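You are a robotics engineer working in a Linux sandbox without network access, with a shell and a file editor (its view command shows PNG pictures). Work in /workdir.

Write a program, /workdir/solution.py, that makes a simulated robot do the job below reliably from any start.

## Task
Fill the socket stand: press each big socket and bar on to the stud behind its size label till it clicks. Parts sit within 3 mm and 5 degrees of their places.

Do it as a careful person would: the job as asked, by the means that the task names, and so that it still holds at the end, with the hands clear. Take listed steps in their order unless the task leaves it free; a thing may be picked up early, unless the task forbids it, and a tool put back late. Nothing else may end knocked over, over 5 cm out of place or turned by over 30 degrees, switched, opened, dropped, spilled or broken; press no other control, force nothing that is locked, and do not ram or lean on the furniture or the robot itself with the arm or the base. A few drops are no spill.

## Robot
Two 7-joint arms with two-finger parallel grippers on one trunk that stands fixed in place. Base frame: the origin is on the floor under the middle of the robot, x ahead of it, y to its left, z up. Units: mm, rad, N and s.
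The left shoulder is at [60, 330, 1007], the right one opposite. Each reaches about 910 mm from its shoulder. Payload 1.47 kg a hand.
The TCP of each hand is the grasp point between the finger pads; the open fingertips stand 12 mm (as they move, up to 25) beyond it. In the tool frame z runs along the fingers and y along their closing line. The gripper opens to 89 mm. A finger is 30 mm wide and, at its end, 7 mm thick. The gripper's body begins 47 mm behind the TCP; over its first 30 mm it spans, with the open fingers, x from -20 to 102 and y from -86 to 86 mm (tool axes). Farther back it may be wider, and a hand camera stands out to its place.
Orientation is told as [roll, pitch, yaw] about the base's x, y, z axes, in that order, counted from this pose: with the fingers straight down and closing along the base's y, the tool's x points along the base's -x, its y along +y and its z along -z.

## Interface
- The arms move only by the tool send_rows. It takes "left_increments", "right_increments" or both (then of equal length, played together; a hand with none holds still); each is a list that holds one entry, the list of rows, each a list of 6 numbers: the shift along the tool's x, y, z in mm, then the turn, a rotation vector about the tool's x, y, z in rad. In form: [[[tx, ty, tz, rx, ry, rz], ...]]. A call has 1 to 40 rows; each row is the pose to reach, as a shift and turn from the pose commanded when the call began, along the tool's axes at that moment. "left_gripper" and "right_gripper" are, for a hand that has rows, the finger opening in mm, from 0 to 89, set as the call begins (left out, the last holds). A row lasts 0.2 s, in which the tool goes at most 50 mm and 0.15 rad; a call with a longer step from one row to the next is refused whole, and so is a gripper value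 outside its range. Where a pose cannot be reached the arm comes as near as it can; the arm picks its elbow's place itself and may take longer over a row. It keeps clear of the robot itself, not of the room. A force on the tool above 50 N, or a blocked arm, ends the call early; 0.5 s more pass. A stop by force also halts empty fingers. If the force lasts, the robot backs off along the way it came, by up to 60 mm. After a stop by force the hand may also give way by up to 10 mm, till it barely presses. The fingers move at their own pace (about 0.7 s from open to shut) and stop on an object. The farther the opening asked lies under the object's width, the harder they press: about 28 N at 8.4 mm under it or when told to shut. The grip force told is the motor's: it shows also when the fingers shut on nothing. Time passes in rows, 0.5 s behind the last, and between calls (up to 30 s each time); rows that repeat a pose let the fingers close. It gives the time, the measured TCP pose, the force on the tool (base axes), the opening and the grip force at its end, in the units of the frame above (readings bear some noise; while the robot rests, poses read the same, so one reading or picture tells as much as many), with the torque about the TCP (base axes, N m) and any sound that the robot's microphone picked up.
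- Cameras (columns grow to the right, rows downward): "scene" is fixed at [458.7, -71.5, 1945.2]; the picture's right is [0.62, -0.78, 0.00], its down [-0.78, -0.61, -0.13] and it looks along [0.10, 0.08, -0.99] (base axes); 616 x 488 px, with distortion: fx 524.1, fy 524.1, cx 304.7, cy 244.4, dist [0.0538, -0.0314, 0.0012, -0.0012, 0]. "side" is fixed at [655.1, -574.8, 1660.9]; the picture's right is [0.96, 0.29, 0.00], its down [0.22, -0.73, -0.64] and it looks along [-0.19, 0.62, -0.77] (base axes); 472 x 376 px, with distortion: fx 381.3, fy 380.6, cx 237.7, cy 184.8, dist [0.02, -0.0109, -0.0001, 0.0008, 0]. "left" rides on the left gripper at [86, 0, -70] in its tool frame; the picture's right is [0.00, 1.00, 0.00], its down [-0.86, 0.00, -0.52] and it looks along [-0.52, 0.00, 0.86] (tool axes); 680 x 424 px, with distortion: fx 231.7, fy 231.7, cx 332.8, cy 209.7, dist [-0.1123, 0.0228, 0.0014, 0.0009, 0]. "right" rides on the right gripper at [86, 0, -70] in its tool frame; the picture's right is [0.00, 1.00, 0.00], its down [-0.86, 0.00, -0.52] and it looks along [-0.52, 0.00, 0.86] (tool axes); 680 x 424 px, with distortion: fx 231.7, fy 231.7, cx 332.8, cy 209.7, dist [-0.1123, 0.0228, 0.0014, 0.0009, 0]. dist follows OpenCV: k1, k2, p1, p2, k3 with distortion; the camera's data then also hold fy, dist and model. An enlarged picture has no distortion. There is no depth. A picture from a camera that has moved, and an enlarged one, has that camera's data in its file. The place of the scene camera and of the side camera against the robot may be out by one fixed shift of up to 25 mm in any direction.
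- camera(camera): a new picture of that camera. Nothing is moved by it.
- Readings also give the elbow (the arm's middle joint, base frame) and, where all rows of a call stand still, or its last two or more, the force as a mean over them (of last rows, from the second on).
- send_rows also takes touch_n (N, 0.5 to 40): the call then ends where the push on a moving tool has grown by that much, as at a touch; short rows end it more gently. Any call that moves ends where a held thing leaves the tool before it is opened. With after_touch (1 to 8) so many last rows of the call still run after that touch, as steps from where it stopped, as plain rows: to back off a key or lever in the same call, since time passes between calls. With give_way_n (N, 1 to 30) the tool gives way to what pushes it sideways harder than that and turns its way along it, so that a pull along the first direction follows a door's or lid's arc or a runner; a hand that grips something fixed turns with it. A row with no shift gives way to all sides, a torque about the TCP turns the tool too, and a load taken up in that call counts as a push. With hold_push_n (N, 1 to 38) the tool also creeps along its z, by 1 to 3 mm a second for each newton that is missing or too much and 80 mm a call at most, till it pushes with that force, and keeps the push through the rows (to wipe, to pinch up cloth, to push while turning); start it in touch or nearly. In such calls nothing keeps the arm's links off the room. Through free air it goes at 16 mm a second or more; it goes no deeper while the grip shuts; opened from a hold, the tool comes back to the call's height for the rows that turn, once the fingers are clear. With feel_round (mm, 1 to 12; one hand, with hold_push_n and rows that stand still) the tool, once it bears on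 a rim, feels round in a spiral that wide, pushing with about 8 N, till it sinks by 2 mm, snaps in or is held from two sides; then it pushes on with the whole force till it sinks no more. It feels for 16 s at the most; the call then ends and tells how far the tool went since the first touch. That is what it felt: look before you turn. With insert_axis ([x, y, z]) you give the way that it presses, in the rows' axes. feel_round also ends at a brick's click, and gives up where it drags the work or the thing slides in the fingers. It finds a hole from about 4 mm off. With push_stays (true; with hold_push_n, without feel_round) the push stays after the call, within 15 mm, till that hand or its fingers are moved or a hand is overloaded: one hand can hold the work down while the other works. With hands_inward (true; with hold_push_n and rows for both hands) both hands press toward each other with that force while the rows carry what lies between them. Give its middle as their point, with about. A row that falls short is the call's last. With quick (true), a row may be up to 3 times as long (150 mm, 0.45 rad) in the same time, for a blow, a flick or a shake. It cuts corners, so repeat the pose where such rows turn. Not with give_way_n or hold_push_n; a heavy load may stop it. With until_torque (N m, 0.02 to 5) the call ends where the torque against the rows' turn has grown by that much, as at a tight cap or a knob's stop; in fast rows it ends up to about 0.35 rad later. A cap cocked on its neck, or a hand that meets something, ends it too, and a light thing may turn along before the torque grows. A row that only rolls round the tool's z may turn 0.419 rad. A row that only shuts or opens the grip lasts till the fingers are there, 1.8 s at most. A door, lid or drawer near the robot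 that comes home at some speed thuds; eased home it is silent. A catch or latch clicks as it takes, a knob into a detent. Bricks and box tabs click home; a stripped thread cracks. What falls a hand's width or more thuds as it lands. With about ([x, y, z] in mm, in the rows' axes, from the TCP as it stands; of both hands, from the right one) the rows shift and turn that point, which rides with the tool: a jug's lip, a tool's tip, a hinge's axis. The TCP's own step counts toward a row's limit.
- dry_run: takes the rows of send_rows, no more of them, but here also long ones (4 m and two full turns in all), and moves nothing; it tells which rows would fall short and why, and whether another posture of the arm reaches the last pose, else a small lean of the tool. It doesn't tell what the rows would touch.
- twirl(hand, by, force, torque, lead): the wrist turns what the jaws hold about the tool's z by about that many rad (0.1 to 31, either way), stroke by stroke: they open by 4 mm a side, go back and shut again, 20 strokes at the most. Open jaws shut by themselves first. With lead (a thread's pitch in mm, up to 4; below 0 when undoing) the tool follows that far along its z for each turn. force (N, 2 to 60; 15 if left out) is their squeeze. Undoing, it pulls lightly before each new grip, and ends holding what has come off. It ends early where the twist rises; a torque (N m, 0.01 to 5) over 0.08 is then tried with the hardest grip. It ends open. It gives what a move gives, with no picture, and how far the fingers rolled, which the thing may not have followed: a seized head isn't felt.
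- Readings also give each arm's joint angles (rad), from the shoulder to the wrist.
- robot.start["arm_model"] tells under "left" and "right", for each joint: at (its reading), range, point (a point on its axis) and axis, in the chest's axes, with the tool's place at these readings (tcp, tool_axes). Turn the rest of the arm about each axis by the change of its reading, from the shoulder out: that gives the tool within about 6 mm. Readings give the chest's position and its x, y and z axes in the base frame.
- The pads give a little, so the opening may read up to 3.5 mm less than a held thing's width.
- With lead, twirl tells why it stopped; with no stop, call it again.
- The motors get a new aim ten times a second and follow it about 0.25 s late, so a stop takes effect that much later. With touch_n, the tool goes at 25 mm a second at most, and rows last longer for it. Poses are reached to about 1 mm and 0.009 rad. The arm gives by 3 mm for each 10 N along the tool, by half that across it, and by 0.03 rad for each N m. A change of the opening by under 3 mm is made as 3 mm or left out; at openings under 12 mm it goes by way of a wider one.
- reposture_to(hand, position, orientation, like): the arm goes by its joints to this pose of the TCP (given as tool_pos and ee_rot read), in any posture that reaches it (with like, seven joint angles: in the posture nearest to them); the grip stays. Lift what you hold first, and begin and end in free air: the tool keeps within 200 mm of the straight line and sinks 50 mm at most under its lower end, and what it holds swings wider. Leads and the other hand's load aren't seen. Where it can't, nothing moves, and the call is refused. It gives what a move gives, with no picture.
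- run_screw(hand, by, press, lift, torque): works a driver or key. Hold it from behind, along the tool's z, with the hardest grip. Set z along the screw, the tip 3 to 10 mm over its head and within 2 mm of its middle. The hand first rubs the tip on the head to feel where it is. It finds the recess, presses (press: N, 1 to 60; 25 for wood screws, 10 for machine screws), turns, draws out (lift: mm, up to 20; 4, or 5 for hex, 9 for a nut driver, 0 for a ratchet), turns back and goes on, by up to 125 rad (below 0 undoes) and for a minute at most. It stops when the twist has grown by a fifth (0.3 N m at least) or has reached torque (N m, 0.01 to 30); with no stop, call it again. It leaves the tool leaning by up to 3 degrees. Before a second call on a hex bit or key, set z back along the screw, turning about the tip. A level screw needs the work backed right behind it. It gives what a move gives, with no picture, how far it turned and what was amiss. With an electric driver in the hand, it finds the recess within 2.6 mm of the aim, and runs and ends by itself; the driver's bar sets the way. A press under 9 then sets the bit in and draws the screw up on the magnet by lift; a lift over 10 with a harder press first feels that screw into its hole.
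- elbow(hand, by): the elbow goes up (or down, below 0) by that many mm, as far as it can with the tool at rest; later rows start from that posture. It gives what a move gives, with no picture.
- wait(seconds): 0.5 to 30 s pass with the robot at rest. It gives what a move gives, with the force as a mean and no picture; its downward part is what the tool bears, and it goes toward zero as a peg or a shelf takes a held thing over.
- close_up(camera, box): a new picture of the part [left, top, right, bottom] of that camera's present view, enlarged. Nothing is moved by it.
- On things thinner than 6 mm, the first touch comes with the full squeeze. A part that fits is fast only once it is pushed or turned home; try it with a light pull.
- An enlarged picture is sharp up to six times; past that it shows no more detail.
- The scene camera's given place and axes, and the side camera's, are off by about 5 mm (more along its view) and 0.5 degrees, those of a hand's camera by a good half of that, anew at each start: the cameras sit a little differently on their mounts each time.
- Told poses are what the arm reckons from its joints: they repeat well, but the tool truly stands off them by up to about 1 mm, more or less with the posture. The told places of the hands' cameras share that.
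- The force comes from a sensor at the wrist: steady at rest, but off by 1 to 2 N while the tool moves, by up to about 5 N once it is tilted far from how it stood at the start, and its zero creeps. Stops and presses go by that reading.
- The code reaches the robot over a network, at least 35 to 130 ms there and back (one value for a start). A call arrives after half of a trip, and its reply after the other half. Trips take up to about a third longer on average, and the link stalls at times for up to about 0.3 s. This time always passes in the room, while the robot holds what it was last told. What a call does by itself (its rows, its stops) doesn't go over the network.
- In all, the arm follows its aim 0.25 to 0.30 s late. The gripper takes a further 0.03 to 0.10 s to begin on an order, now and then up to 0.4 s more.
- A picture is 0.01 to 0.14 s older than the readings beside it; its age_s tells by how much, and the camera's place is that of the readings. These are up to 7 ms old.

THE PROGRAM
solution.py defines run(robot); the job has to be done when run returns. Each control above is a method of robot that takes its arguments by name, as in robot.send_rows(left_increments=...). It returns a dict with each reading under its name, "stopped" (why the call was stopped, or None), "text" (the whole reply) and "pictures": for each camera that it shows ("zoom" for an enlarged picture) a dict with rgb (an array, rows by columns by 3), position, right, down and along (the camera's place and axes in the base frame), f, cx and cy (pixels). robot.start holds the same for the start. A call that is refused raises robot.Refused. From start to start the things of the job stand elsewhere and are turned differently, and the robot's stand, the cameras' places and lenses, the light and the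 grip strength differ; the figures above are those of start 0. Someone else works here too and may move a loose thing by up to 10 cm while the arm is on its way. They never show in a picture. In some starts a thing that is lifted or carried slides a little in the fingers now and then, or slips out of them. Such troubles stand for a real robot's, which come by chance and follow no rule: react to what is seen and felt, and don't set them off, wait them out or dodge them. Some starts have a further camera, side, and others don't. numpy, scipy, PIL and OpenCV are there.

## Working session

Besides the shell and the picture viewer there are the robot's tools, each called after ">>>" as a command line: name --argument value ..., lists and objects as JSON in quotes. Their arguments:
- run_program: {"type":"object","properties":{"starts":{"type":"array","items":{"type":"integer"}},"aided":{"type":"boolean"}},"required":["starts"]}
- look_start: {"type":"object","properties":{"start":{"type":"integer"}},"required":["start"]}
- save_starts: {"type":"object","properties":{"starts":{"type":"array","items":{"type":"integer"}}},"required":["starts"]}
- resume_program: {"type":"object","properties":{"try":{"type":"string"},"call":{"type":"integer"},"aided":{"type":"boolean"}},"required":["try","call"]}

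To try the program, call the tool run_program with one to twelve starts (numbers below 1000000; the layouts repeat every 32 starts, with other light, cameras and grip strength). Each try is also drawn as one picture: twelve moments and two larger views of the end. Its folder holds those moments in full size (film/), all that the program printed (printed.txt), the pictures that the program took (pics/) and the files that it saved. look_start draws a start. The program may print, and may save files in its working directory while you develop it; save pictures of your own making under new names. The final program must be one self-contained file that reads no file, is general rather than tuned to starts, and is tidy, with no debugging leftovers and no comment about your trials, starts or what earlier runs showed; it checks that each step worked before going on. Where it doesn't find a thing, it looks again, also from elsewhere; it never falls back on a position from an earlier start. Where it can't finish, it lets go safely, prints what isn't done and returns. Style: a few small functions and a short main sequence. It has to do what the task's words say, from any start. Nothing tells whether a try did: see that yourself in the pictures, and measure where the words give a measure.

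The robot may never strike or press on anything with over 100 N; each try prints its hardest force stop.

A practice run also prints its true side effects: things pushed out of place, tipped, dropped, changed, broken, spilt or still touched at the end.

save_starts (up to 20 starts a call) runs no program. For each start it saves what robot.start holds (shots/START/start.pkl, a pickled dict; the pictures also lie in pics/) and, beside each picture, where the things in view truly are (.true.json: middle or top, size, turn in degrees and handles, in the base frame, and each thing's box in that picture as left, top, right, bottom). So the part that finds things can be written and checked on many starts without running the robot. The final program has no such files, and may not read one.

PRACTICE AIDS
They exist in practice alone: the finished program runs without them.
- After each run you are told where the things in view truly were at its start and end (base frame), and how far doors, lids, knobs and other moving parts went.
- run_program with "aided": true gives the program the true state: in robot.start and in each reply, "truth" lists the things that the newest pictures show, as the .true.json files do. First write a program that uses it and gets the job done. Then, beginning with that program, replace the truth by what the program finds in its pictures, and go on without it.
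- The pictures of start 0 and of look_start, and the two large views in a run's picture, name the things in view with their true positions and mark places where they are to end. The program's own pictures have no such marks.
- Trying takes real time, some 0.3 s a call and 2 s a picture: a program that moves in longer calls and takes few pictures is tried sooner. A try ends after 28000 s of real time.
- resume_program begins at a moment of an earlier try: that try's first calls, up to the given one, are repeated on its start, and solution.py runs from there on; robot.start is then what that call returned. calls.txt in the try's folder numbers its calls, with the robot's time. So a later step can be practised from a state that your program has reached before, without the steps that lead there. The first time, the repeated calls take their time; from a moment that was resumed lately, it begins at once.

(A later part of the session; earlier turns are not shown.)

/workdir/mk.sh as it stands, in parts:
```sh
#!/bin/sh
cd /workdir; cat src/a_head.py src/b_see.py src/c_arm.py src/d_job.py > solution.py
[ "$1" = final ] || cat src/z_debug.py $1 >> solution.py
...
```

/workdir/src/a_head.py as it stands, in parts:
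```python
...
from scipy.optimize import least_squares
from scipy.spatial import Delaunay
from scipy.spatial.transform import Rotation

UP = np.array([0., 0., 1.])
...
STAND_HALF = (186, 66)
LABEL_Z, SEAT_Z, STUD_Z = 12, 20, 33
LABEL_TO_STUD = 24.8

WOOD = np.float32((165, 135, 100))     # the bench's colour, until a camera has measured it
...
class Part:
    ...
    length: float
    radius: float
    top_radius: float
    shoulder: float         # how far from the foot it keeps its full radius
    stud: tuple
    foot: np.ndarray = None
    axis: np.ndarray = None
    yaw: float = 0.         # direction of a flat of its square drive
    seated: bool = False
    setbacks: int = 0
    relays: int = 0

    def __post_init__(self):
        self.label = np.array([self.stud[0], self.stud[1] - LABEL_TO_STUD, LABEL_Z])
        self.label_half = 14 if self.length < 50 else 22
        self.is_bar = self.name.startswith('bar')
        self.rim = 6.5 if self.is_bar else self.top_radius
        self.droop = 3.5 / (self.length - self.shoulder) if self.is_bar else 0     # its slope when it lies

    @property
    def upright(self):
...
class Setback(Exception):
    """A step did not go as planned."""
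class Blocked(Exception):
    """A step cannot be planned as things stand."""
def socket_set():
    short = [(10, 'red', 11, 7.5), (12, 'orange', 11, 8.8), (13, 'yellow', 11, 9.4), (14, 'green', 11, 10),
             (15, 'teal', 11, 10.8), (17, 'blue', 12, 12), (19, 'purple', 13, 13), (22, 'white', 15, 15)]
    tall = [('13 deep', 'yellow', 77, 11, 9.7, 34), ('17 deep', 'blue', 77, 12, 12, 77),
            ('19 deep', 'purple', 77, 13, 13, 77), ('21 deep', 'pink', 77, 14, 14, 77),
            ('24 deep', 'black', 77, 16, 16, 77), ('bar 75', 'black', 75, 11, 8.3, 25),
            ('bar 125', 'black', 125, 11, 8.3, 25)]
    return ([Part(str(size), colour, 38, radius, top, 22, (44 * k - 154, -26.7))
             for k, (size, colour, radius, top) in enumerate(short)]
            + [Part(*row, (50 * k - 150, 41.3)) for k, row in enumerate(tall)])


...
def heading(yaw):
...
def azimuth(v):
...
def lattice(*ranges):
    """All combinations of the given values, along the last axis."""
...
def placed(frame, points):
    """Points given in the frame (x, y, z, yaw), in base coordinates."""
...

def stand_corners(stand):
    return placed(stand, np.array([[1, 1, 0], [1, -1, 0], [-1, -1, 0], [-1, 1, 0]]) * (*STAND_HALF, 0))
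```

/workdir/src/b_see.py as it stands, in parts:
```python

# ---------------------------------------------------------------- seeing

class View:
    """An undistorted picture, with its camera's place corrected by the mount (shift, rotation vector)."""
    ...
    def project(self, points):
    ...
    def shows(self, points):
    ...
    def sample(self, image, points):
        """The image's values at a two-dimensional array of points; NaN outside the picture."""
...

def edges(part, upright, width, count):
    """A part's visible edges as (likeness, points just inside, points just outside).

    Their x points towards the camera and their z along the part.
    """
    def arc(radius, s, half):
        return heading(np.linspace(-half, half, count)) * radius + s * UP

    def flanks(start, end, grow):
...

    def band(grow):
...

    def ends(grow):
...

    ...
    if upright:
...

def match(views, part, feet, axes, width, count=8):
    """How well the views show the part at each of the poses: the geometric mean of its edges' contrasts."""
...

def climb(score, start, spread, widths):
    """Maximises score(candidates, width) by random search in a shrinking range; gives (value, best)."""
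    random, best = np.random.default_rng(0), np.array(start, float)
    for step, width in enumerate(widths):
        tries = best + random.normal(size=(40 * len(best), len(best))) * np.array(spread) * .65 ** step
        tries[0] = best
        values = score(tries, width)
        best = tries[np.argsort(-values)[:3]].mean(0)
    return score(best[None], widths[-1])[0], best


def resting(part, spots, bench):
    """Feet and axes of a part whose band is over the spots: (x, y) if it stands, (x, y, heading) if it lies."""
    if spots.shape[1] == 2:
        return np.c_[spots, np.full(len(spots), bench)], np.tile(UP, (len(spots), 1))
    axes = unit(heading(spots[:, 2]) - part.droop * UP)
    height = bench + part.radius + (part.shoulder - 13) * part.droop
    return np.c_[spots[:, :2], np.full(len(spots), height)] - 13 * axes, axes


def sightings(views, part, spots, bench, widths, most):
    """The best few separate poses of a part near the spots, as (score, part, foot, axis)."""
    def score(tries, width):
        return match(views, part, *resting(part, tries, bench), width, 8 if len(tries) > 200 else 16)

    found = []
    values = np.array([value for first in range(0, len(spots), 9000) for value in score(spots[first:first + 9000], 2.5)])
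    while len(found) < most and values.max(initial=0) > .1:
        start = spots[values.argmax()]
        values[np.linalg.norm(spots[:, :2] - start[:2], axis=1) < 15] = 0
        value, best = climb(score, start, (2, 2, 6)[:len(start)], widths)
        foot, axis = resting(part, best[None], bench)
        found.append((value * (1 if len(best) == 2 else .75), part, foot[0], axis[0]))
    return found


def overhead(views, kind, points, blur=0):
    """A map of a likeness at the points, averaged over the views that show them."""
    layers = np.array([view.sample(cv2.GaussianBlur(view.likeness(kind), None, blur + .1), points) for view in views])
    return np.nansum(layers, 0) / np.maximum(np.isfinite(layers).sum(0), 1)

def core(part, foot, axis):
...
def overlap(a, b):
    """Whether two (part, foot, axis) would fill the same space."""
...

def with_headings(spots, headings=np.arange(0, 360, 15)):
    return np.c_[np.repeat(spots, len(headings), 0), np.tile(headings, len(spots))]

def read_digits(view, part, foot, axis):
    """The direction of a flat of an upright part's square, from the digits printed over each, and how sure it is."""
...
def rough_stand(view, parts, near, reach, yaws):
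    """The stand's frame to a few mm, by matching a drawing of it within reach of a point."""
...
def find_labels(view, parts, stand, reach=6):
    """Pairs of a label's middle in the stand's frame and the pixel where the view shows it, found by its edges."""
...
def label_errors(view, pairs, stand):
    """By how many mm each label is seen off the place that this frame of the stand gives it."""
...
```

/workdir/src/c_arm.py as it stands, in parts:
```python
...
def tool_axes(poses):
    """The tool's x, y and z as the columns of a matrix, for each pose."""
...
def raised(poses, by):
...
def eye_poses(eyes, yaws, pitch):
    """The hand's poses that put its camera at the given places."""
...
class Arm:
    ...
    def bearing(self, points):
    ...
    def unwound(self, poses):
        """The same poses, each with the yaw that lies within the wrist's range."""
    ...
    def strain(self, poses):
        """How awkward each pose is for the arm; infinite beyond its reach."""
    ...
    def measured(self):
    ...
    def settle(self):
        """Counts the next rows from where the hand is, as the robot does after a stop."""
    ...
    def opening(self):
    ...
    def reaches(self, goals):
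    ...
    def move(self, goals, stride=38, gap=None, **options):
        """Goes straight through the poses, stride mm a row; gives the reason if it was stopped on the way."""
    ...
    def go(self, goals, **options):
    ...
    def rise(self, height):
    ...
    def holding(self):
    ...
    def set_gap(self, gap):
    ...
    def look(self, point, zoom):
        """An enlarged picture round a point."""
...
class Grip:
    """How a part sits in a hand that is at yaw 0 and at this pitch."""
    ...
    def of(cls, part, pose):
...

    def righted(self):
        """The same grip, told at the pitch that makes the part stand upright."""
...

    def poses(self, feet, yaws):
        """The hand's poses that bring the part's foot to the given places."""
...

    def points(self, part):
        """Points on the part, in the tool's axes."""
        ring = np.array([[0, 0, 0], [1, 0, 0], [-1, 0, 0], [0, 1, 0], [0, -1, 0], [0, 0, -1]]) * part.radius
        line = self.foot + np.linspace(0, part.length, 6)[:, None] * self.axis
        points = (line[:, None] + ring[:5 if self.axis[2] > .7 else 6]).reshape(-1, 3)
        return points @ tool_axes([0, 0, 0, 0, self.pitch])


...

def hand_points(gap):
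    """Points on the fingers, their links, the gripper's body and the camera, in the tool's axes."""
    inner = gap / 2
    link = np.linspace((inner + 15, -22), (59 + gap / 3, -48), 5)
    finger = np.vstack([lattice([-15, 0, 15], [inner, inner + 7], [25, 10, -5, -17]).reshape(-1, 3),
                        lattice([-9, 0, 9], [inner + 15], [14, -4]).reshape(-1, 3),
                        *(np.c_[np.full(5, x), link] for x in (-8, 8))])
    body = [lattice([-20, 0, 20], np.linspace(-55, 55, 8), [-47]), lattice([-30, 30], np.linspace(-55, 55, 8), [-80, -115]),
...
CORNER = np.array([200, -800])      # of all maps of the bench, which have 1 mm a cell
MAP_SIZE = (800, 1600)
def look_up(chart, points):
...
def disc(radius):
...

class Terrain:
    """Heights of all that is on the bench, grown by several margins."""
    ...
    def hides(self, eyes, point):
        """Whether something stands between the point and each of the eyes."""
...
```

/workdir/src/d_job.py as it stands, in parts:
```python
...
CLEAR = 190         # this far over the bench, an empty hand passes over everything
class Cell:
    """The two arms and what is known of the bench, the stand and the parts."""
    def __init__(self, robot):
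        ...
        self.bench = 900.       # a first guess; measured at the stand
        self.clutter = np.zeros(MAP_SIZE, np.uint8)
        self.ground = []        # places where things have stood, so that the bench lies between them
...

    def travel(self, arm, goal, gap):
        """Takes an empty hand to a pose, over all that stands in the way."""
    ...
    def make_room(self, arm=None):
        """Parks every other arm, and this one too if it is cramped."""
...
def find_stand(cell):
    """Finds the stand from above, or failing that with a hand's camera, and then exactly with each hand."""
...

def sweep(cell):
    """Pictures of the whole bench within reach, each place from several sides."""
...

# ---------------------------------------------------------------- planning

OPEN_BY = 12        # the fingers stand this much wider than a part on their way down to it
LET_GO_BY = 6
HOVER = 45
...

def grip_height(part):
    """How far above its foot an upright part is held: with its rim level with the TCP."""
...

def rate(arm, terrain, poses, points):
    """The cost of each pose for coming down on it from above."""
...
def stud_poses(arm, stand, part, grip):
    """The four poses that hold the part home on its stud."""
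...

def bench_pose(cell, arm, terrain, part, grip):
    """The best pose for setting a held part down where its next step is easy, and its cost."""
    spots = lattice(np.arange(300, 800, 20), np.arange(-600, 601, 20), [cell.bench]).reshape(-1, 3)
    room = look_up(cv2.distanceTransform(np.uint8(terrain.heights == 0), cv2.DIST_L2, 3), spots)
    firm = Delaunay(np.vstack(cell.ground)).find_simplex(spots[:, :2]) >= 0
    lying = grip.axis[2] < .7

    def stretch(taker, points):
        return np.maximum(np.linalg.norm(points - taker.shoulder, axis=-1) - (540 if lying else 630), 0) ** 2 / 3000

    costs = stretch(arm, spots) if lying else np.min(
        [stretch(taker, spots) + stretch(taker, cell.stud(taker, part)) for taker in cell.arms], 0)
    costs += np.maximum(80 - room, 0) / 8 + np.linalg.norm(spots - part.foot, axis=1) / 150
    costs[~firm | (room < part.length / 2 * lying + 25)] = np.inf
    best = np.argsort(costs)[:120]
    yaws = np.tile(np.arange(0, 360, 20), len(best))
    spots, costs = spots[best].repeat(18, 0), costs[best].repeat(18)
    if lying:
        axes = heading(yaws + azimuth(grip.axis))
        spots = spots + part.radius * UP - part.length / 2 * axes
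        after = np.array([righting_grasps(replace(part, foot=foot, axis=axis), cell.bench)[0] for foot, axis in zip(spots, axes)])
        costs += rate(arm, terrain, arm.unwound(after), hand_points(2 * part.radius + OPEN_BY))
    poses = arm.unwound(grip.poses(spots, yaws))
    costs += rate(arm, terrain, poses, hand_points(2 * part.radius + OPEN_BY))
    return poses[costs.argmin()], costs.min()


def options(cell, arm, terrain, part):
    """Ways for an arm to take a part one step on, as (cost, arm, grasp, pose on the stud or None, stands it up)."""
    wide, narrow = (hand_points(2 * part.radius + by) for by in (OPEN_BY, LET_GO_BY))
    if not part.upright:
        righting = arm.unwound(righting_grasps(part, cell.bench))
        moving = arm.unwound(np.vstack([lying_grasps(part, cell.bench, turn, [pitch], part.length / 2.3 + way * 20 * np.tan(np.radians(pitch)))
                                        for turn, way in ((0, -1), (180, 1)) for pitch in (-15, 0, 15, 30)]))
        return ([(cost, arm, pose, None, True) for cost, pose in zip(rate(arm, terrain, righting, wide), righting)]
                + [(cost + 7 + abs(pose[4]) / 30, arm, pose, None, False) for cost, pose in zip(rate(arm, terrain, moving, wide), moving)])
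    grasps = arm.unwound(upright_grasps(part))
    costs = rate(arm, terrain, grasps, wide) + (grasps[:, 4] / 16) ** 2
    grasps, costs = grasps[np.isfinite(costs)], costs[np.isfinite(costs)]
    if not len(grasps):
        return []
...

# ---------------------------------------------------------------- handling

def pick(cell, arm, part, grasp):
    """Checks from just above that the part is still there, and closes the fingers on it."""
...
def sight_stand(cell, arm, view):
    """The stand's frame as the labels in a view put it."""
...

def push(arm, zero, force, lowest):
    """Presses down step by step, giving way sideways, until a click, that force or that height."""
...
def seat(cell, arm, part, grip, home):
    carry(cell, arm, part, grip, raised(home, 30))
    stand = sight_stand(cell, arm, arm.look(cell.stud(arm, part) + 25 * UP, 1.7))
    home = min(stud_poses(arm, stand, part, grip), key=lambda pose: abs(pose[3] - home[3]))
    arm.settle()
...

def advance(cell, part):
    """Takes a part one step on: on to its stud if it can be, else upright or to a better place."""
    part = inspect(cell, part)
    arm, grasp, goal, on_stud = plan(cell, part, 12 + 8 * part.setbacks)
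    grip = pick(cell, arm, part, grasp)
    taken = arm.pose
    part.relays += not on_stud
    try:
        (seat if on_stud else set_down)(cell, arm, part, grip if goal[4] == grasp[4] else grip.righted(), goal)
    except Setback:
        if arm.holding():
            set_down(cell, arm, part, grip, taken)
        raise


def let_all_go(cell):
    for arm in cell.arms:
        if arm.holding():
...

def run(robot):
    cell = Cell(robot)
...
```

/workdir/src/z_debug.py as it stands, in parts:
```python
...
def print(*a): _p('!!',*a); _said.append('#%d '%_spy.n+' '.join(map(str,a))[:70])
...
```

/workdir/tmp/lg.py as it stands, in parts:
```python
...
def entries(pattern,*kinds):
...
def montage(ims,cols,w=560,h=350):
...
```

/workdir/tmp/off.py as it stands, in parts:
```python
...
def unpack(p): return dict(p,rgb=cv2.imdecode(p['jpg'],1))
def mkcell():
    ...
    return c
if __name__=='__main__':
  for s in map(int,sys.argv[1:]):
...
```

View /workdir/tmp/m.png

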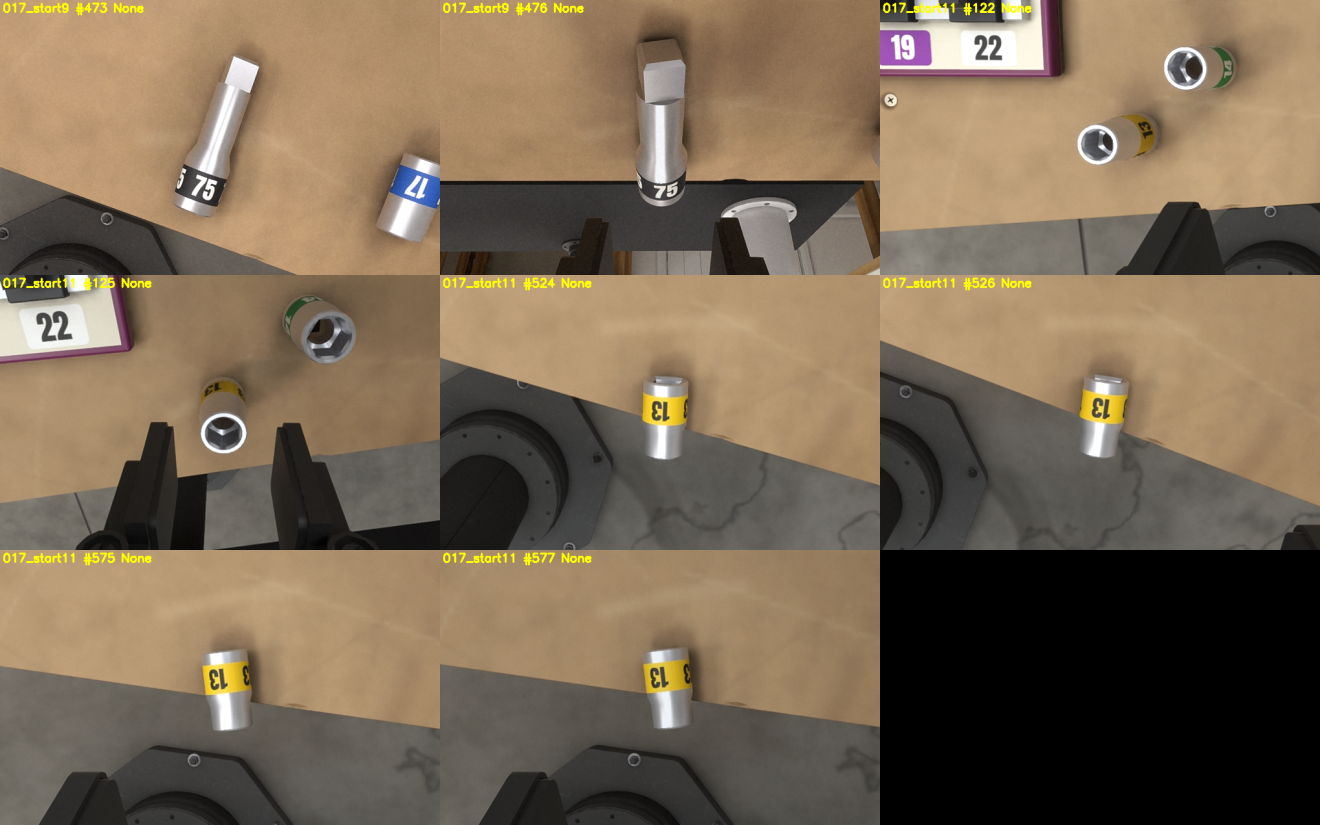

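```bash
cd /workdir && python3 - <<'E'
def sub(f,a,b):
    s=open(f).read(); assert s.count(a)==1,(f,s.count(a),a); open(f,'w').write(s.replace(a,b))
def between(f,a,b,new):
    s=open(f).read(); i=s.index(a); j=s.index(b,i) if b else len(s); open(f,'w').write(s[:i]+new+s[j:])
B,C,D,A='src/b_see.py','src/c_arm.py','src/d_job.py','src/a_head.py'
sub(A,"from scipy.spatial import Delaunay\n","")
sub(A,"    seated: bool = False\n","    seated: bool = False\n    astray: bool = False    # fallen on to the stand or against something\n")
sub(A,"        self.droop = 3.5 / (self.length - self.shoulder) if self.is_bar else 0     # its slope when it lies\n",
      "        self.droop = 3.5 / (self.length - self.shoulder) if self.is_bar else 0     # its slope when it lies\n        self.doubted = []       # where a closer look did not find it\n")
between(A,"\n\ndef stand_corners",None,'''
def outline(frame, half, middle=(0, 0)):
    """The corners of a rectangle that is given in the frame."""
    return placed(frame, np.array([[1, 1, 0], [1, -1, 0], [-1, -1, 0], [-1, 1, 0]]) * (*half, 0) + (*middle, 0))

''')
sub(B,"def edges(",'''class Change(View):
    """A view that shows only what an earlier one from the same place did not, and nothing of the given parts."""

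    def __init__(self, view, earlier, level, hidden):
        vars(self).update(vars(view), view=view)
        pixels = lattice(*map(np.arange, view.rgb.shape[:2]))[..., ::-1] - (view.picture['cx'], view.picture['cy'])
        rays = pixels / view.picture['f'] @ view.axes[:2] + view.axes[2]
        before = earlier.sample(earlier.relative, view.eye + rays * (level - view.eye[2]) / rays[..., 2:])
        low, high = cv2.erode(before, np.ones((3, 3))), cv2.dilate(before, np.ones((3, 3)))
        self.changed = np.clip(np.log(np.maximum(low / view.relative, view.relative / high)).max(2) / .2 - .5, 0, 1)
        for points in hidden:
            cv2.fillConvexPoly(self.changed, cv2.convexHull(np.int32(view.project(points))), np.nan)

    def likeness(self, kind):
        return self.changed if kind == 'metal' else self.changed * self.view.likeness(kind)


def edges(''')
between(B,"def climb(","def overhead(",'''def climb(score, start, spread, widths):
    """Maximises score(candidates, width) by random search in a shrinking range; gives (value, best)."""
    random, best = np.random.default_rng(0), start
    for step, width in enumerate(widths):
        tries = best + random.normal(size=(40 * np.count_nonzero(spread), len(best))) * spread * .65 ** step
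        tries[0] = best
        best = tries[np.argsort(-score(tries, width))[:3]].mean(0)
    return score(best[None], widths[-1])[0], best


def combine(places, *ranges):
    """Each of the places with each combination of the further values."""
    rest = lattice(*ranges).reshape(-1, len(ranges))
    return np.c_[np.repeat(places, len(rest), 0), np.tile(rest, (len(places), 1))]


def standing(places, bench):
    """Spots of a part that stands at the places. A spot is the middle of its band, and its axis' heading and slope."""
    return combine(places, [bench + 13], [0], [90])


def lying(part, places, bench, headings=np.arange(0, 360, 15)):
    return combine(places, [bench + part.radius + (part.shoulder - 13) * part.droop], headings, [-np.degrees(part.droop)])


def sightings(views, part, spots, widths, most):
    """The best few separate poses of a part near the spots, as (score, part, foot, axis)."""
    def poses(tries):
        slopes = np.radians(tries[:, 4:])
        axes = heading(tries[:, 3]) * np.cos(slopes) + UP * np.sin(slopes)
        return tries[:, :3] - 13 * axes, axes

    def score(tries, width):
        return match(views, part, *poses(tries), width, 8 if len(tries) > 200 else 16)

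    found = []
    values = np.array([value for first in range(0, len(spots), 9000) for value in score(spots[first:first + 9000], 2.5)])
    while len(found) < most and values.max(initial=0) > .1:
        start = spots[values.argmax()]
        values[np.linalg.norm(spots[:, :2] - start[:2], axis=1) < 15] = 0
        value, best = climb(score, start, (np.ptp(spots, axis=0) > 0) * (2, 2, 2, 6, 6), widths)
        (foot,), (axis,) = poses(best[None])
        found.append((value * (1 if axis[2] > .7 else .75), part, foot, axis))
    return found


''')
between(B,"def with_headings","def read_digits","")
sub(C,"def hand_points(gap):",'''def fingertip(gap):
    """How far the fingers reach beyond the TCP."""
    return 25 - ((gap - 16) / 20) ** 2


def hand_points(gap):''')
sub(C,"""    link = np.linspace((inner + 15, -22), (59 + gap / 3, -48), 5)
    finger = np.vstack([lattice([-15, 0, 15], [inner, inner + 7], [25, 10, -5, -17]).reshape(-1, 3),
                        lattice([-9, 0, 9], [inner + 15], [14, -4]).reshape(-1, 3),
""","""    tip = fingertip(gap - 12)
    link = np.linspace((inner + 15, tip - 47), (59 + gap / 3, -48), 5)
    finger = np.vstack([lattice([-15, -7, 0, 7, 15], [inner, inner + 7], tip - np.array([0, 15, 30, 42])).reshape(-1, 3),
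                        lattice([-9, 0, 9], [inner + 15], [tip - 11, tip - 29]).reshape(-1, 3),
""")
between(C,"    def righted(","    def poses(",'''    def levelled(self, upright):
        """The same grip, told at the pitch that makes the part stand upright or lie flat."""
        lean = np.degrees(np.arctan2(self.axis[0], self.axis[2]))
        by = lean if upright else lean - 90 * np.sign(lean) if abs(self.axis[1]) < .7 else 0
        turn = Rotation.from_euler('y', -by, degrees=True)
        return Grip(turn.apply(self.foot), turn.apply(self.axis), self.turn, self.pitch + by)

    def width(self, part):
        return part.length if abs(self.axis[1]) > .7 else 2 * part.radius

''')
between(D,"        self.clutter = np","    def travel(",'''        self.clutter = self.room = None     # maps of other things' heights, and of the flat room round each place
        self.first_views = None
        self.random = np.random.default_rng(0)

    def waiting(self):
        return [part for part in self.parts if not part.seated]

    def missing(self):
        return [part for part in self.waiting() if part.foot is None]

    def stud(self, arm, part):
        return placed(arm.stand, [*part.stud, SEAT_Z])

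    def terrain(self, arm, without=None):
        heights = self.clutter.copy()
        for height, corners in [(LABEL_Z, outline(arm.stand, STAND_HALF)),
                                *((SEAT_Z, outline(arm.stand, (175, 13), (0, row))) for row in ROWS)]:
            cv2.fillConvexPoly(heights, np.int32(corners[:, :2] - CORNER)[:, ::-1].copy(), height)
        columns = [(self.stud(arm, part), 8, STUD_Z) for part in self.parts if part is not without or part.astray]
        columns += [(self.stud(arm, part), part.radius, SEAT_Z + part.length) for part in self.parts if part.seated]
        for part in self.waiting():
            if part.foot is not None and part is not without:
                columns += [(point, part.radius, point[2] - self.bench + (6 if part.upright else part.radius))
                            for point in core(part, part.foot, part.axis)]
        for point, radius, height in sorted(columns, key=lambda column: column[2]):
            cv2.circle(heights, np.int32((point[:2] - CORNER).round())[::-1].tolist(), round(radius), round(height), -1)
        return Terrain(heights, self.bench)

''')
sub(A,"LABEL_TO_STUD = 24.8\n","ROWS = (-26.7, 41.3)\nLABEL_TO_STUD = 24.8\n")
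sub(A,"(44 * k - 154, -26.7))","(44 * k - 154, ROWS[0]))"); sub(A,"(50 * k - 150, 41.3))","(50 * k - 150, ROWS[1]))")
between(D,"def sweep(","# ---------------------------------------------------------------- planning",'''def sight_stand(cell, arm, views, reach):
    """The stand's frame as these views put it, within reach of where it was."""
    _, near = max((rough_stand(view, cell.parts, arm.stand, reach, arm.stand[3] + np.arange(-reach, reach + 1, 9) / 3)
                   for view in views), key=lambda found: found[0])
    if np.linalg.norm(outline(near, STAND_HALF) - outline(arm.stand, STAND_HALF), axis=1).min() < 5:
        near = arm.stand
    seen = [(view, pairs) for view in views for pairs in [find_labels(view, cell.parts, near, 5)] if pairs]

    def errors(x):
        return np.concatenate([(x - near) * (.1, .1, 9, 1), *(label_errors(view, pairs, x) for view, pairs in seen)])

    return least_squares(errors, near, loss='soft_l1', f_scale=.3).x


def sweep(cell, arm, shift):
    """Pictures of an arm's half of the bench, each place from several sides."""
    cell.make_room(arm)
    arm.rise(cell.bench + CLEAR)
    views = []
    for x, pitch, across in ((450, 16, (1, 3, 5)), (700, 28, (5, 3, 1)), (580, 20, (1, 3, 5))):
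        for y in across:
            pose = eye_poses([(x + shift[0], y * 90 * np.sign(arm.shoulder[1]) + shift[1], cell.bench + 340)], [0], pitch)[0]
            arm.go(pose, gap=89)
            views.append(arm.look(pose[:3] + tool_axes(pose) @ (38, 0, 227), 1.7))
    return views


def bench_grid(cell):
    return lattice(*(corner + np.arange(1.5, size, 4) for corner, size in zip(CORNER, MAP_SIZE)), [cell.bench])[:, :, 0]


def on_stand(cell, points):
    stand = cell.arms[0].stand
    return (np.abs((points - stand[:3]) @ heading(stand[3] + np.array([0, 90])).T) < np.array(STAND_HALF) + 6).all(-1)


def likely_places(views, kind, grid, allowed, most):
    """Where, on a level grid, the views agree on a small patch of that kind."""
    like = cv2.blur(overhead(views, kind, grid, 1.5), (3, 3))
    like = cv2.morphologyEx(like, cv2.MORPH_TOPHAT, np.ones((11, 11))) * allowed
    return grid[like > max(.06, np.sort(like, None)[-most])]


def assign(cell, found, astray):
    """Gives each missing part the best of its sightings that does not run into another part."""
    for score, part, foot, axis in sorted(found, key=lambda f: -f[0] * (.7 if f[1].colour == 'white' else 1)):
        doubted = any(np.linalg.norm(foot - place) < 15 for place in part.doubted)
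        taken = [(other, other.foot, other.axis) for other in cell.parts if other.foot is not None]
        if score > .2 and part.foot is None and not doubted and not any(overlap((part, foot, axis), other) for other in taken):
            part.foot, part.axis, part.astray = foot, axis, astray


def find_on_bench(cell, views):
    grid, found = bench_grid(cell), []
    allowed = ~on_stand(cell, grid) * (cv2.blur(overhead(views, 'bench', grid), (19, 19)) > .3)
    tops = {length: likely_places(views, 'metal', grid + length * UP, allowed, 2500)[:, :2]
            for length in {part.length for part in cell.missing()}}
    for part in cell.missing():
        bands = likely_places(views, part.colour, grid + 1.7 * part.radius * UP, allowed, 2500)[:, :2]
        for spots in (standing(tops[part.length], cell.bench), lying(part, bands, cell.bench)):
            found += sightings(views, part, spots, (2, 2, 1.5, 1.5, 1.5), 3)
    assign(cell, found, False)


def find_astray(cell, views):
    """Looks for missing parts in any pose, among all that has changed since the first pictures."""
    hidden = [(core(part, part.foot - 6 * part.axis, part.axis * 1.1)[:, None] + (part.radius + 1) * heading(np.arange(0, 360, 30))
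               ).reshape(-1, 3) for part in cell.parts if part.seated]
    views = [Change(view, first, cell.bench + LABEL_Z + 4, hidden) for view, first in zip(views, cell.first_views)]
    grid, found = bench_grid(cell), []
    for part in cell.missing():
        bands = np.vstack([likely_places(views, part.colour, grid + height * UP, 1, 40) for height in (18, 26, 34, 42, 52, 64)])
        for slopes in ((-30, -15, 0, 15, 30), (60, 75, 88)):
            found += sightings(views, part, combine(bands, np.arange(0, 360, 20), slopes), (2, 2, 1.5, 1.5, 1.5, 1.2, 1.2), 3)
    assign(cell, found, True)


def map_bench(cell, views):
    """Maps the other things on the bench, and how much flat room there is round each place."""
    grid = bench_grid(cell)
    known = on_stand(cell, grid)
    for part in cell.parts:
        if part.foot is not None:
            known |= np.linalg.norm(grid[..., None, :2] - core(part, part.foot, part.axis)[:, :2], axis=-1).min(-1) < 30
    bare = overhead(views, 'bench', grid)
    hull = cv2.convexHull(cv2.findNonZero(cv2.erode(np.uint8(bare > .8), disc(4))))
    top = cv2.dilate(cv2.fillConvexPoly(np.zeros(bare.shape, np.uint8), hull, 1), disc(3))
    things = cv2.erode(top & ~known & (overhead(views, 'bench', grid + 15 * UP) < .3), disc(4))
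    cell.clutter = 60 * cv2.dilate(things, disc(8)).repeat(4, 0).repeat(4, 1)
    cell.room = 4 * np.minimum(distances(top) - 4, distances(known | (bare > .45)) + 2).repeat(4, 0).repeat(4, 1)


def survey(cell):
    """Finds the stand anew, and every part that is not yet on its stud; looks again from elsewhere for any it misses."""
    views = []
    for arm in cell.arms[::-1]:
        views += sweep(cell, arm, (0, 0))
        if cell.first_views:
            arm.stand = sight_stand(cell, arm, views[-9:], 108)
    cell.first_views = cell.first_views or list(views)
    for part in cell.parts:
        part.foot, part.axis = cell.stud(cell.arms[0], part) if part.seated else None, UP
    find_on_bench(cell, views)
    if cell.missing():
        find_astray(cell, views)
    if cell.missing():
        for part in cell.missing():
            part.doubted.clear()
        views += [view for arm in cell.arms for view in sweep(cell, arm, cell.random.uniform(-70, 50, 2))]
        find_on_bench(cell, views)
    map_bench(cell, views)


def around(part, like, bench, reach, step):
    """Spots of a part that rests near the place of another, and in the same way."""
    places = lattice(*[np.arange(-reach, reach + 1, step)] * 2).reshape(-1, 2) + (like.foot + 13 * like.axis)[:2]
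    return standing(places, bench) if like.upright else lying(part, places, bench, azimuth(like.axis) + np.arange(-2, 3) * reach)


def inspect(cell, part):
    """Takes a close look at a part: is it there, is it that part, and how is its square turned?"""
    arm = min(cell.arms, key=lambda arm: np.linalg.norm(arm.shoulder - part.foot))
    cell.make_room(arm)
    turns = np.arange(0, 360, 20)
    eyes = part.foot + (160 if part.upright else 60) * heading(turns) + 285 * UP
    poses = eye_poses(eyes, arm.bearing(eyes), 30 - 15 * np.cos(np.radians(turns - arm.bearing(eyes))))
    costs = arm.strain(poses) + np.linalg.norm(poses[:, :3] - arm.pose[:3], axis=1) / 300
    terrain = cell.terrain(arm, part)
    costs += sum(5 * terrain.hides(eyes, part.foot + 8 * UP + part.radius * heading(turns + side)) for side in (-50, 0, 50))
    part.doubted.append(part.foot)
    for pose in poses[np.argsort(costs)[[0, 3, 6]]]:
        cell.travel(arm, pose, 89)
        view = arm.look(part.foot + part.axis * part.length / 2, 3.2 if part.length > 100 else 4)
        found = [seen for other in cell.waiting()
                 for seen in sightings([view], other, around(other, part, cell.bench, 12, 3), (2, 1.5, 1, .8, .7, .7), 1)]
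        score, other, foot, axis = max(found, key=lambda f: f[0] * (1.2 if f[1] is part else 1), default=(0,) * 4)
        if score < (.25 if part.upright else .2):
            continue
        yaw, sure = read_digits(view, other, foot, axis) if part.upright else (0, 1)
        if sure > .7:
            part.doubted.pop()
            part.foot, part.axis, part.astray = other.foot, other.axis, other.astray
            other.foot, other.axis, other.astray, other.yaw = foot, axis, False, yaw
            return other
    raise Setback(f'{part.name} is not where it was')


''')
sub(C,"class Terrain:",'''def distances(mask):
    """How far each cell of a map is from the nearest one outside the mask."""
    return cv2.distanceTransform(np.uint8(mask), cv2.DIST_L2, 3)


class Terrain:''')
between(D,"def grip_height(","def rate(",'''def spare(part):
    """How much wider than a part the fingers stand on their way down to it; less once it has proved hard to take."""
    return max(12 - 2 * max(part.setbacks - 1, 0), 7)


def upright_grasps(part):
    """Grasps of an upright part, with its rim level with the TCP."""
    place = part.foot + (part.length + 1 - 12 * part.is_bar) * part.axis
    return combine([place], np.arange(0, 360, 5), (0, 10, 20, 30, -10, -20))


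def lying_grasp(part, bench, turn, pitch, along=None):
    """The grasp of a lying part, turned so far from its heading, with the pads as low as they can go."""
    tip, slant = fingertip(part.length if turn % 180 else 2 * part.radius), np.radians(pitch)
    held = part.foot + (along or part.length / (2 if turn % 180 else 2.2)) * part.axis
    low = max(bench + 2.5, held[2] - (6 if part.astray else part.radius))
    height = low + tip * np.cos(slant) + 15 * abs(np.sin(slant))
    yaw = azimuth(part.axis) + turn
    back = 0 if along else (height - held[2]) * np.tan(slant)
    return np.r_[(held - back * heading(yaw))[:2], height, yaw, pitch]


def righting_grasps(part, bench):
    """The two grasps from which a quarter turn of pitch stands a lying part on its foot."""
    return np.array([lying_grasp(part, bench, turn, pitch, max(29, part.length / 2 + 7)) for turn, pitch in ((0, -30), (180, 60))])


''')
sub(D,"OPEN_BY = 12        # the fingers stand this much wider than a part on their way down to it\n","")
between(D,"def bench_pose(","# ---------------------------------------------------------------- handling",'''def bench_pose(cell, arm, terrain, part, grip):
    """The best pose for setting a held part down where its next step is easy, or None."""
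    spots = lattice(np.arange(300, 800, 20), np.arange(-600, 601, 20), [cell.bench]).reshape(-1, 3)
    room = look_up(np.minimum(distances(terrain.heights == 0), cell.room), spots)
    flat = grip.axis[2] < .7

    def stretch(taker, points):
        return np.maximum(np.linalg.norm(points - taker.shoulder, axis=-1) - (540 if flat else 630), 0) ** 2 / 3000

    costs = stretch(arm, spots) if flat else np.min(
        [stretch(taker, spots) + stretch(taker, cell.stud(taker, part)) for taker in cell.arms], 0)
    costs += np.maximum(70 - room, 0) / 8 + np.linalg.norm(spots - part.foot, axis=1) / 150
    costs[room < part.length / 2 * flat + 25] = np.inf
    best = np.argsort(costs)[:120]
    yaws = np.tile(np.arange(0, 360, 20), len(best))
    spots, costs = spots[best].repeat(18, 0), costs[best].repeat(18)
    if flat:
        axes = heading(yaws + azimuth(grip.axis))
        spots = spots + part.radius * UP - part.length / 2 * axes
        after = [righting_grasps(replace(part, foot=foot, axis=axis, astray=False), cell.bench)[0] for foot, axis in zip(spots, axes)]
        costs += np.minimum(rate(arm, terrain, arm.unwound(after), hand_points(2 * part.radius + 12)), 30)
    poses = arm.unwound(grip.poses(spots, yaws))
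    costs += rate(arm, terrain, raised(poses, 5), hand_points(grip.width(part) + 12))
    return poses[costs.argmin()] if np.isfinite(costs.min()) else None


@dataclass
class Way:
    """A way to take a part one step on."""
    cost: float
    arm: Arm
    grasp: np.ndarray
    step: str           # 'seat' it, 'stand' it on the bench or 'lay' it there
    goal: np.ndarray = None


def lying_ways(cell, arm, terrain, part):
    ways = [] if part.astray else [Way(0, arm, grasp, 'stand') for grasp in righting_grasps(part, cell.bench)]
    ways += [Way(7 + abs(pitch) / 30 + 3 * part.relays + turn % 180 / 30, arm, lying_grasp(part, cell.bench, turn, pitch), 'lay')
             for turn in range(0, 360, 90 if part.length < 80 else 180) for pitch in (-30, -15, 0, 15, 30, 45)]
    for way in ways:
        way.grasp = arm.unwound(way.grasp)
        way.cost += rate(arm, terrain, way.grasp[None], hand_points(Grip.of(part, way.grasp).width(part) + spare(part)))[0]
    return ways


def upright_ways(cell, arm, terrain, part):
    grasps = arm.unwound(upright_grasps(part))
    costs = rate(arm, terrain, grasps, hand_points(2 * part.radius + spare(part))) + (grasps[:, 4] / 16) ** 2
    grasps, costs = grasps[np.isfinite(costs)], costs[np.isfinite(costs)]
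    ways = [Way(cost + 10 + 3 * part.relays, arm, grasp, 'stand') for cost, grasp in zip(costs, grasps)]
    if ways and not part.astray:
        homes = np.vstack([stud_poses(arm, arm.stand, part, Grip.of(part, grasp)) for grasp in grasps])
        costs = costs.repeat(4) + rate(arm, terrain, homes, hand_points(2 * part.radius + LET_GO_BY))
        ways += [Way(cost, arm, grasp, 'seat', home) for cost, grasp, home in zip(costs, grasps.repeat(4, 0), homes)]
    return ways


def plan(cell, part):
    """The cheapest way to take a part one step on; dear ones are taken only after it has had to wait."""
    terrains = {arm: cell.terrain(arm, part) for arm in cell.arms}
    ways = [way for arm in cell.arms for way in (upright_ways if part.upright else lying_ways)(cell, arm, terrains[arm], part)
            if way.cost < 12 + 8 * part.setbacks]
    for _ in range(12):
        if not ways:
            break
        best = min(ways, key=lambda way: way.cost)
        arm, grip = best.arm, Grip.of(part, best.grasp).levelled(best.step != 'lay')
        if best.goal is None:
            best.goal = bench_pose(cell, arm, terrains[arm], part, grip)
        if best.goal is not None:
            cell.make_room(arm)
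            route = terrains[arm].route(arm, best.grasp, best.goal, grip.points(part))
            if arm.reaches(np.vstack([raised(best.grasp, HOVER), best.grasp, route])):
                return best
        ways = [way for way in ways if (way.arm, way.step) != (arm, best.step) or np.abs(way.grasp - best.grasp)[3:].max() > 8]
    raise Blocked(f'no clear way to take {part.name}')


''')
between(C,"    def points(self, part):","\n\n# ------",'''    def points(self, part):
        """Points on the hand and the part, in the tool's axes."""
        ring = np.array([[0, 0, 0], [1, 0, 0], [-1, 0, 0], [0, 1, 0], [0, -1, 0], [0, 0, -1]]) * part.radius
        line = self.foot + np.linspace(0, part.length, 6)[:, None] * self.axis
        points = (line[:, None] + ring[:5 if self.axis[2] > .7 else 6]).reshape(-1, 3)
        return np.vstack([hand_points(self.width(part)), points @ tool_axes([0, 0, 0, 0, self.pitch])])
''')
between(D,"def pick(","def push(",'''def aim(arm, part):
    """Checks from just above a part that it is still there; gives how far off it stands."""
    view = arm.look(part.foot + part.axis * part.length / 2, 2.5)
    if part.upright:
        seen = sightings([view], part, around(part, part, arm.stand[2], 6, 2), (1.5, 1, .8, .7, .7, .7), 1)
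        if seen and seen[0][0] > .18:
            return seen[0][2] - part.foot
    elif not view.sample(view.likeness('bench'), core(part, part.foot, part.axis)[None]).mean() > .6:
        return np.zeros(3)
    raise Setback(f'{part.name} is gone')


def pick(cell, arm, part, grasp):
    """Closes the fingers on a part and gives how it sits in them."""
    width = Grip.of(part, grasp).width(part)
    cell.travel(arm, raised(grasp, HOVER), width + spare(part))
    off = np.zeros(3) if part.astray else aim(arm, part)
    grasp, part.foot = grasp + np.r_[off, 0, 0], part.foot + off
    arm.settle()
    arm.go(raised(grasp, HOVER - 10))
    if arm.move(grasp, stride=5, touch_n=5) and arm.pose[2] > grasp[2] + 3:
        raise Setback(f'the fingers met something over {part.name}')
    arm.set_gap(0)
    if not -4.5 - 2 * (part.radius - part.top_radius) < arm.opening() - width < 2 + 3 * part.astray:
        raise Setback(f'the fingers did not close on {part.name}')
    grip = Grip.of(part, np.r_[arm.measured()[:4], grasp[4]])
    grip.foot[1] = -grip.axis[1] * part.length / 2
    return grip


def carry(cell, arm, part, grip, goal):
    arm.go(cell.terrain(arm, part).route(arm, arm.pose, goal, grip.points(part)), stride=20)


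def let_go(arm, by):
    arm.set_gap(arm.opening() + by)
    arm.go(raised(arm.pose, HOVER))


def set_down(cell, arm, part, grip, goal):
    carry(cell, arm, part, grip, raised(goal, 20))
    arm.move(raised(goal, -15), stride=2, touch_n=3)
    turn = Rotation.from_euler('z', goal[3], degrees=True)
    part.foot, part.axis, part.astray = goal[:3] + turn.apply(grip.foot), turn.apply(grip.axis), False
    let_go(arm, 12)


''')
sub(D,"    stand = sight_stand(cell, arm, arm.look(cell.stud(arm, part) + 25 * UP, 1.7))\n","    stand = sight_stand(cell, arm, [arm.look(cell.stud(arm, part) + 25 * UP, 1.7)], 0)\n")
between(D,"def advance(","def let_all_go(",'''def advance(cell, part):
    """Takes a part one step on: on to its stud if it can be, else upright or to a better place."""
    if not part.astray:
        part = inspect(cell, part)
    way = plan(cell, part)
    grip = pick(cell, way.arm, part, way.grasp)
    taken = way.arm.pose
    try:
        (seat if way.step == 'seat' else set_down)(cell, way.arm, part, grip.levelled(way.step != 'lay'), way.goal)
    except Setback:
        if way.arm.holding():
            set_down(cell, way.arm, part, grip, taken)
        raise
    part.relays = part.relays + 1 if part.upright == (grip.axis[2] > .7) else 0


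''')
between(D,"def run(",None,'''def fill(cell):
    """Works through the parts that are known, small ones first, until a setback calls for a new look at the bench."""
    while known := [part for part in cell.waiting() if part.foot is not None and part.setbacks < 8 and part.relays < 5]:
        part = min(known, key=lambda part: (part.setbacks // 2 - 2 * part.astray + part.waited, part.length // 50, not part.upright))
        try:
            advance(cell, part)
        except Blocked:
            part.setbacks += 1
            part.waited += 1
        except Setback:
            part.setbacks += 1
            raise


def run(robot):
    cell, fruitless = Cell(robot), 0
    while cell.waiting() and fruitless < 6:
        left = len(cell.waiting())
        try:
            if cell.first_views is None:
                find_stand(cell)
            survey(cell)
            fill(cell)
        except (Setback, robot.Refused) as trouble:
            print(trouble)
        let_all_go(cell)
        fruitless = fruitless + 1 if len(cell.waiting()) == left else 0
    print('Not on their studs:', [part.name for part in cell.waiting()] or 'none')
''')
sub(A,"    relays: int = 0\n","    waited: int = 0\n    relays: int = 0\n")
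E
./mk.sh final; cat > tmp/stray.py <<'E'
import sys; sys.path.insert(0,'tmp'); from lg import *
import off
def V(p): return View(unpack(p),p['mount'],p.get('wood',WOOD))
def load(e,first):
    c=mkcell(); c.bench=e['bench']
    for a,st in zip(c.arms,e['stands']): a.stand=st
    for p,x in zip(c.parts,e['seated']):
        p.seated=x; p.foot,p.axis=(c.stud(c.arms[0],p) if x else None),UP
    c.first_views=first; return c,[V(p) for p in e['views'][:18]]
def draw(v,p,f,a,im,col):
    for s in (0,p.length): cv2.circle(im,tuple(np.int32(v.project(f+s*a))),3,col,-1 if s==0 else 1)
    cv2.line(im,tuple(np.int32(v.project(f))),tuple(np.int32(v.project(f+p.length*a))),col,1)
if __name__=='__main__':
  ims=[]
  for pat in sys.argv[1:]:
    pat,*ns=pat.split(':'); first={}
    for e in entries(pat,'survey'):
        if e['run'] not in first: first[e['run']]=[V(p) for p in e['views'][:18]]; continue
        if ns and str(e['n']) not in ns: continue
        c,views=load(e,first[e['run']]); t0=time.time()
        off.find_on_bench(c,views); rec=[]; orig=off.assign
        def spy(cell,found,astray): rec.extend(found); orig(cell,found,astray)
        miss=c.missing(); off.assign=spy
        if miss: off.find_astray(c,views)
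        off.assign=orig
        for p in c.waiting():
            t=e['truth'].get(p.name)
            if p not in miss:
                if t and np.linalg.norm(p.foot+p.axis*p.length/2-t['centre'])>5: print(e['run'],e['n'],p.name,'BENCH BAD',p.foot,t['centre'])
                continue
            mine=sorted([r for r in rec if r[1] is p],key=lambda r:-r[0])
            print(e['run'],e['n'],p.name,t and (t['centre'],t['tilt'],t['yaw']),'%.0fs'%(time.time()-t0),'GOT' if p.foot is not None else 'MISS',' | '.join('%.2f %s t%.0f h%.0f'%(s,(f+a*p.length/2-(t['centre'] if t else 0)).round(),np.degrees(np.arccos(a[2])),azimuth(a)) for s,_,f,a in mine[:3]),flush=True)
            if t:
                cen=np.array(t['centre'],float)
                for v in sorted(views,key=lambda v:np.linalg.norm(v.eye[:2]-cen[:2]))[:2]:
                    im=v.picture['rgb'][...,::-1].copy()
                    if mine: draw(v,p,*mine[0][2:],im,(0,0,255))
                    x,y=np.int32(v.project(cen)); im=cv2.copyMakeBorder(im,400,400,400,400,0)[y+325:y+475,x+300:x+500].copy()
                    if im.size: cv2.putText(im,'%s %s'%(e['run'][4:].replace('start',''),p.name),(2,12),0,.4,(0,255,255),1); ims.append(im)
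  if ims: montage(ims[:24],min(6,len(ims)),240,180)
E
python3 tmp/stray.py 015_start2:536 015_start7:674 013_start7 015_start1:590
```

```text
1226 solution.py
015_start2 536 21 deep ([587.0, 107.0, 937.0], 85, -149.0) 9s MISS 0.12 [  8. -16.   4.] t16 h81 | 0.11 [19. -8.  4.] t14 h164 | 0.11 [ -9. -12.  12.] t30 h85
015_start7 674 bar 75 ([567.0, 24.0, 958.0], 0, -95.0) 7s GOT 0.28 [-242.  569.   -1.] t25 h-57 | 0.19 [-55. 368.  28.] t16 h-57 | 0.18 [297. 672.   6.] t35 h80
015_start7 674 bar 125 ([564.0, -26.0, 983.0], 0, -92.0) 7s MISS 0.27 [-284.  622.  -20.] t39 h-152 | 0.24 [-69. 393.  13.] t29 h-95 | 0.22 [-65. 457.  23.] t27 h103
013_start7 255 19 ([475.0, 205.0, 930.0], 0, 161.0) 10s GOT 0.29 [ 0.  3. -1.] t1 h-41 | 0.21 [-1. -8.  3.] t27 h83 | 0.16 [ 3. 11.  2.] t29 h-100
015_start1 590 bar 125 ([582.0, 24.0, 983.0], 0, -90.0) 4s GOT 0.21 [ -0.  -4. -14.] t0 h-65 | 0.20 [344. 552.  12.] t32 h-147 | 0.19 [380. 724. -22.] t27 h-0<string>:184: RuntimeWarning: overflow encountered in divide
```

View /workdir/tmp/m.png

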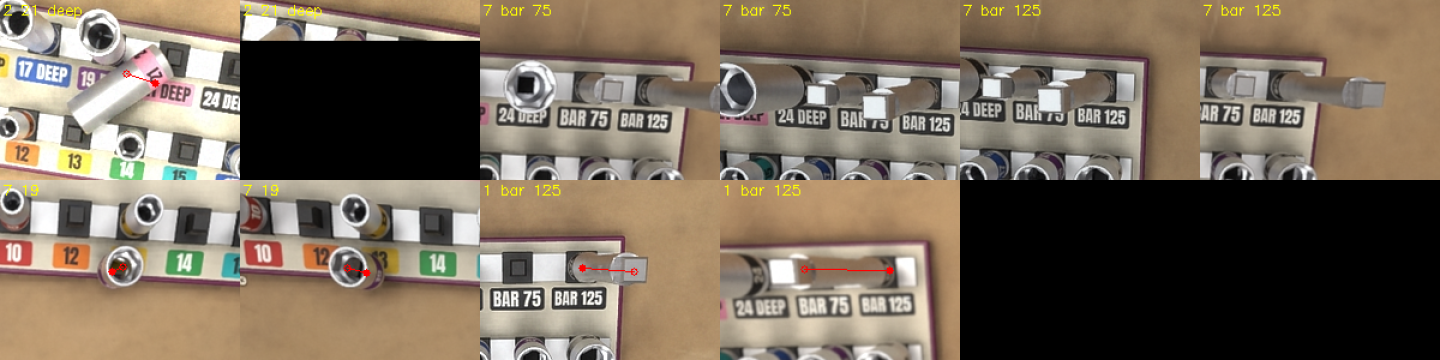

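```bash
cd /workdir && cat > tmp/ch.py <<'E'
import sys; sys.path.insert(0,'tmp'); from stray import *
ims=[]
for run,n,name in (('015_start2',536,'21 deep'),('015_start1',590,'bar 125'),('013_start7',255,'19')):
    es=list(entries(run,'survey')); first=[V(p) for p in es[0]['views']]; e=[e for e in es if e['n']==n][0]; c,views=load(e,first); cen=np.array(e['truth'][name]['centre'],float)
    ch=[Change(v,f,c.bench+16,[]) for v,f in zip(views,first)]; ch=[v for v in ch if v.shows(cen)]; print(len(ch))
    for v in ch[::max(len(ch)//3,1)][:3]:
        x,y=np.int32(v.project(cen))
        for im in (v.picture['rgb'][...,::-1],np.dstack([np.uint8(np.nan_to_num(v.changed,nan=.3)*255)]*3)):
            ims.append(cv2.copyMakeBorder(np.ascontiguousarray(im),400,400,400,400,0)[y+310:y+490,x+280:x+520])
montage(ims,6,240,180)
E
python3 tmp/ch.py
```

```text
6
5
7<string>:184: RuntimeWarning: overflow encountered in divide
```

View /workdir/tmp/m.png

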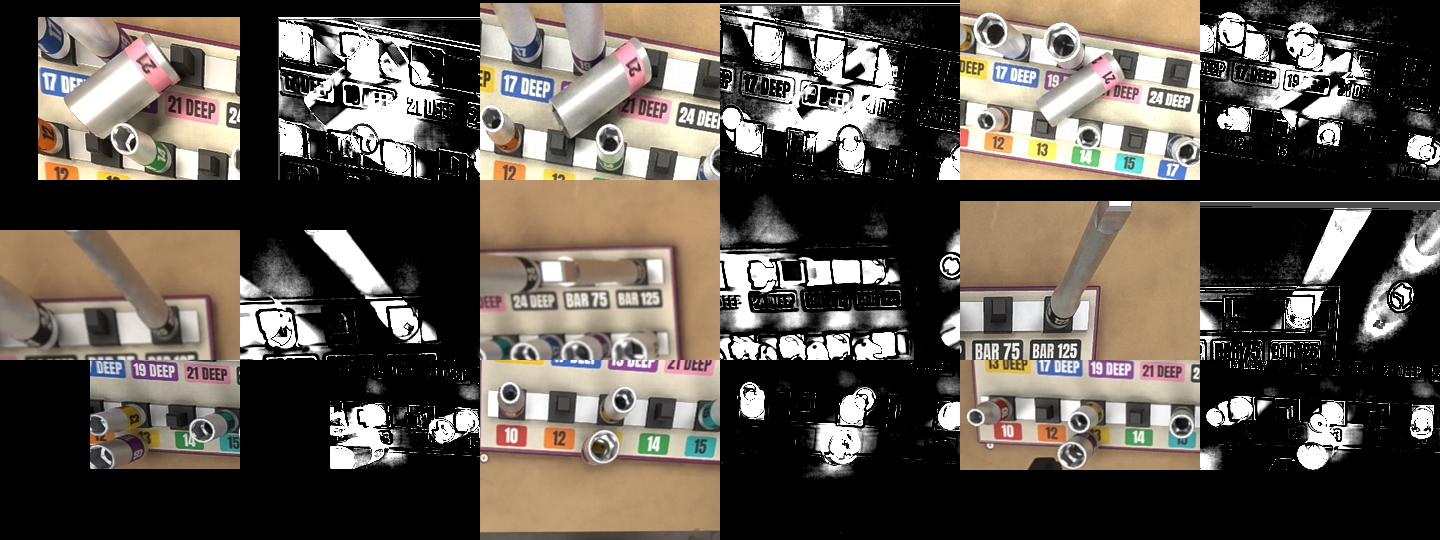

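```bash
cd /workdir && python3 - <<'E'
import sys; sys.path.insert(0,'tmp'); from lg import *
for e in entries('015_start2','survey'):
    if e['n'] in (536,): print(e['truth']['21 deep']); print(e['truth']['15']);print(e['truth']['13'])
E
```

```text
{'name': 'deep twenty-one millimetre socket', 'centre': [587.0, 107.0, 937.0], 'size': [28.0, 28.0, 77.0], 'yaw': -149.0, 'tilt': 85, 'foot_top_z': [915.0, 959.0]}
{'name': 'short fifteen millimetre socket', 'centre': [482.0, -138.0, 911.0], 'size': [22.0, 22.0, 38.0], 'yaw': -70.0, 'tilt': 90, 'foot_top_z': [895.0, 927.0]}
{'name': 'short thirteen millimetre socket', 'centre': [494.0, -257.0, 911.0], 'size': [22.0, 22.0, 38.0], 'yaw': -42.0, 'tilt': 90, 'foot_top_z': [898.0, 924.0]}
```

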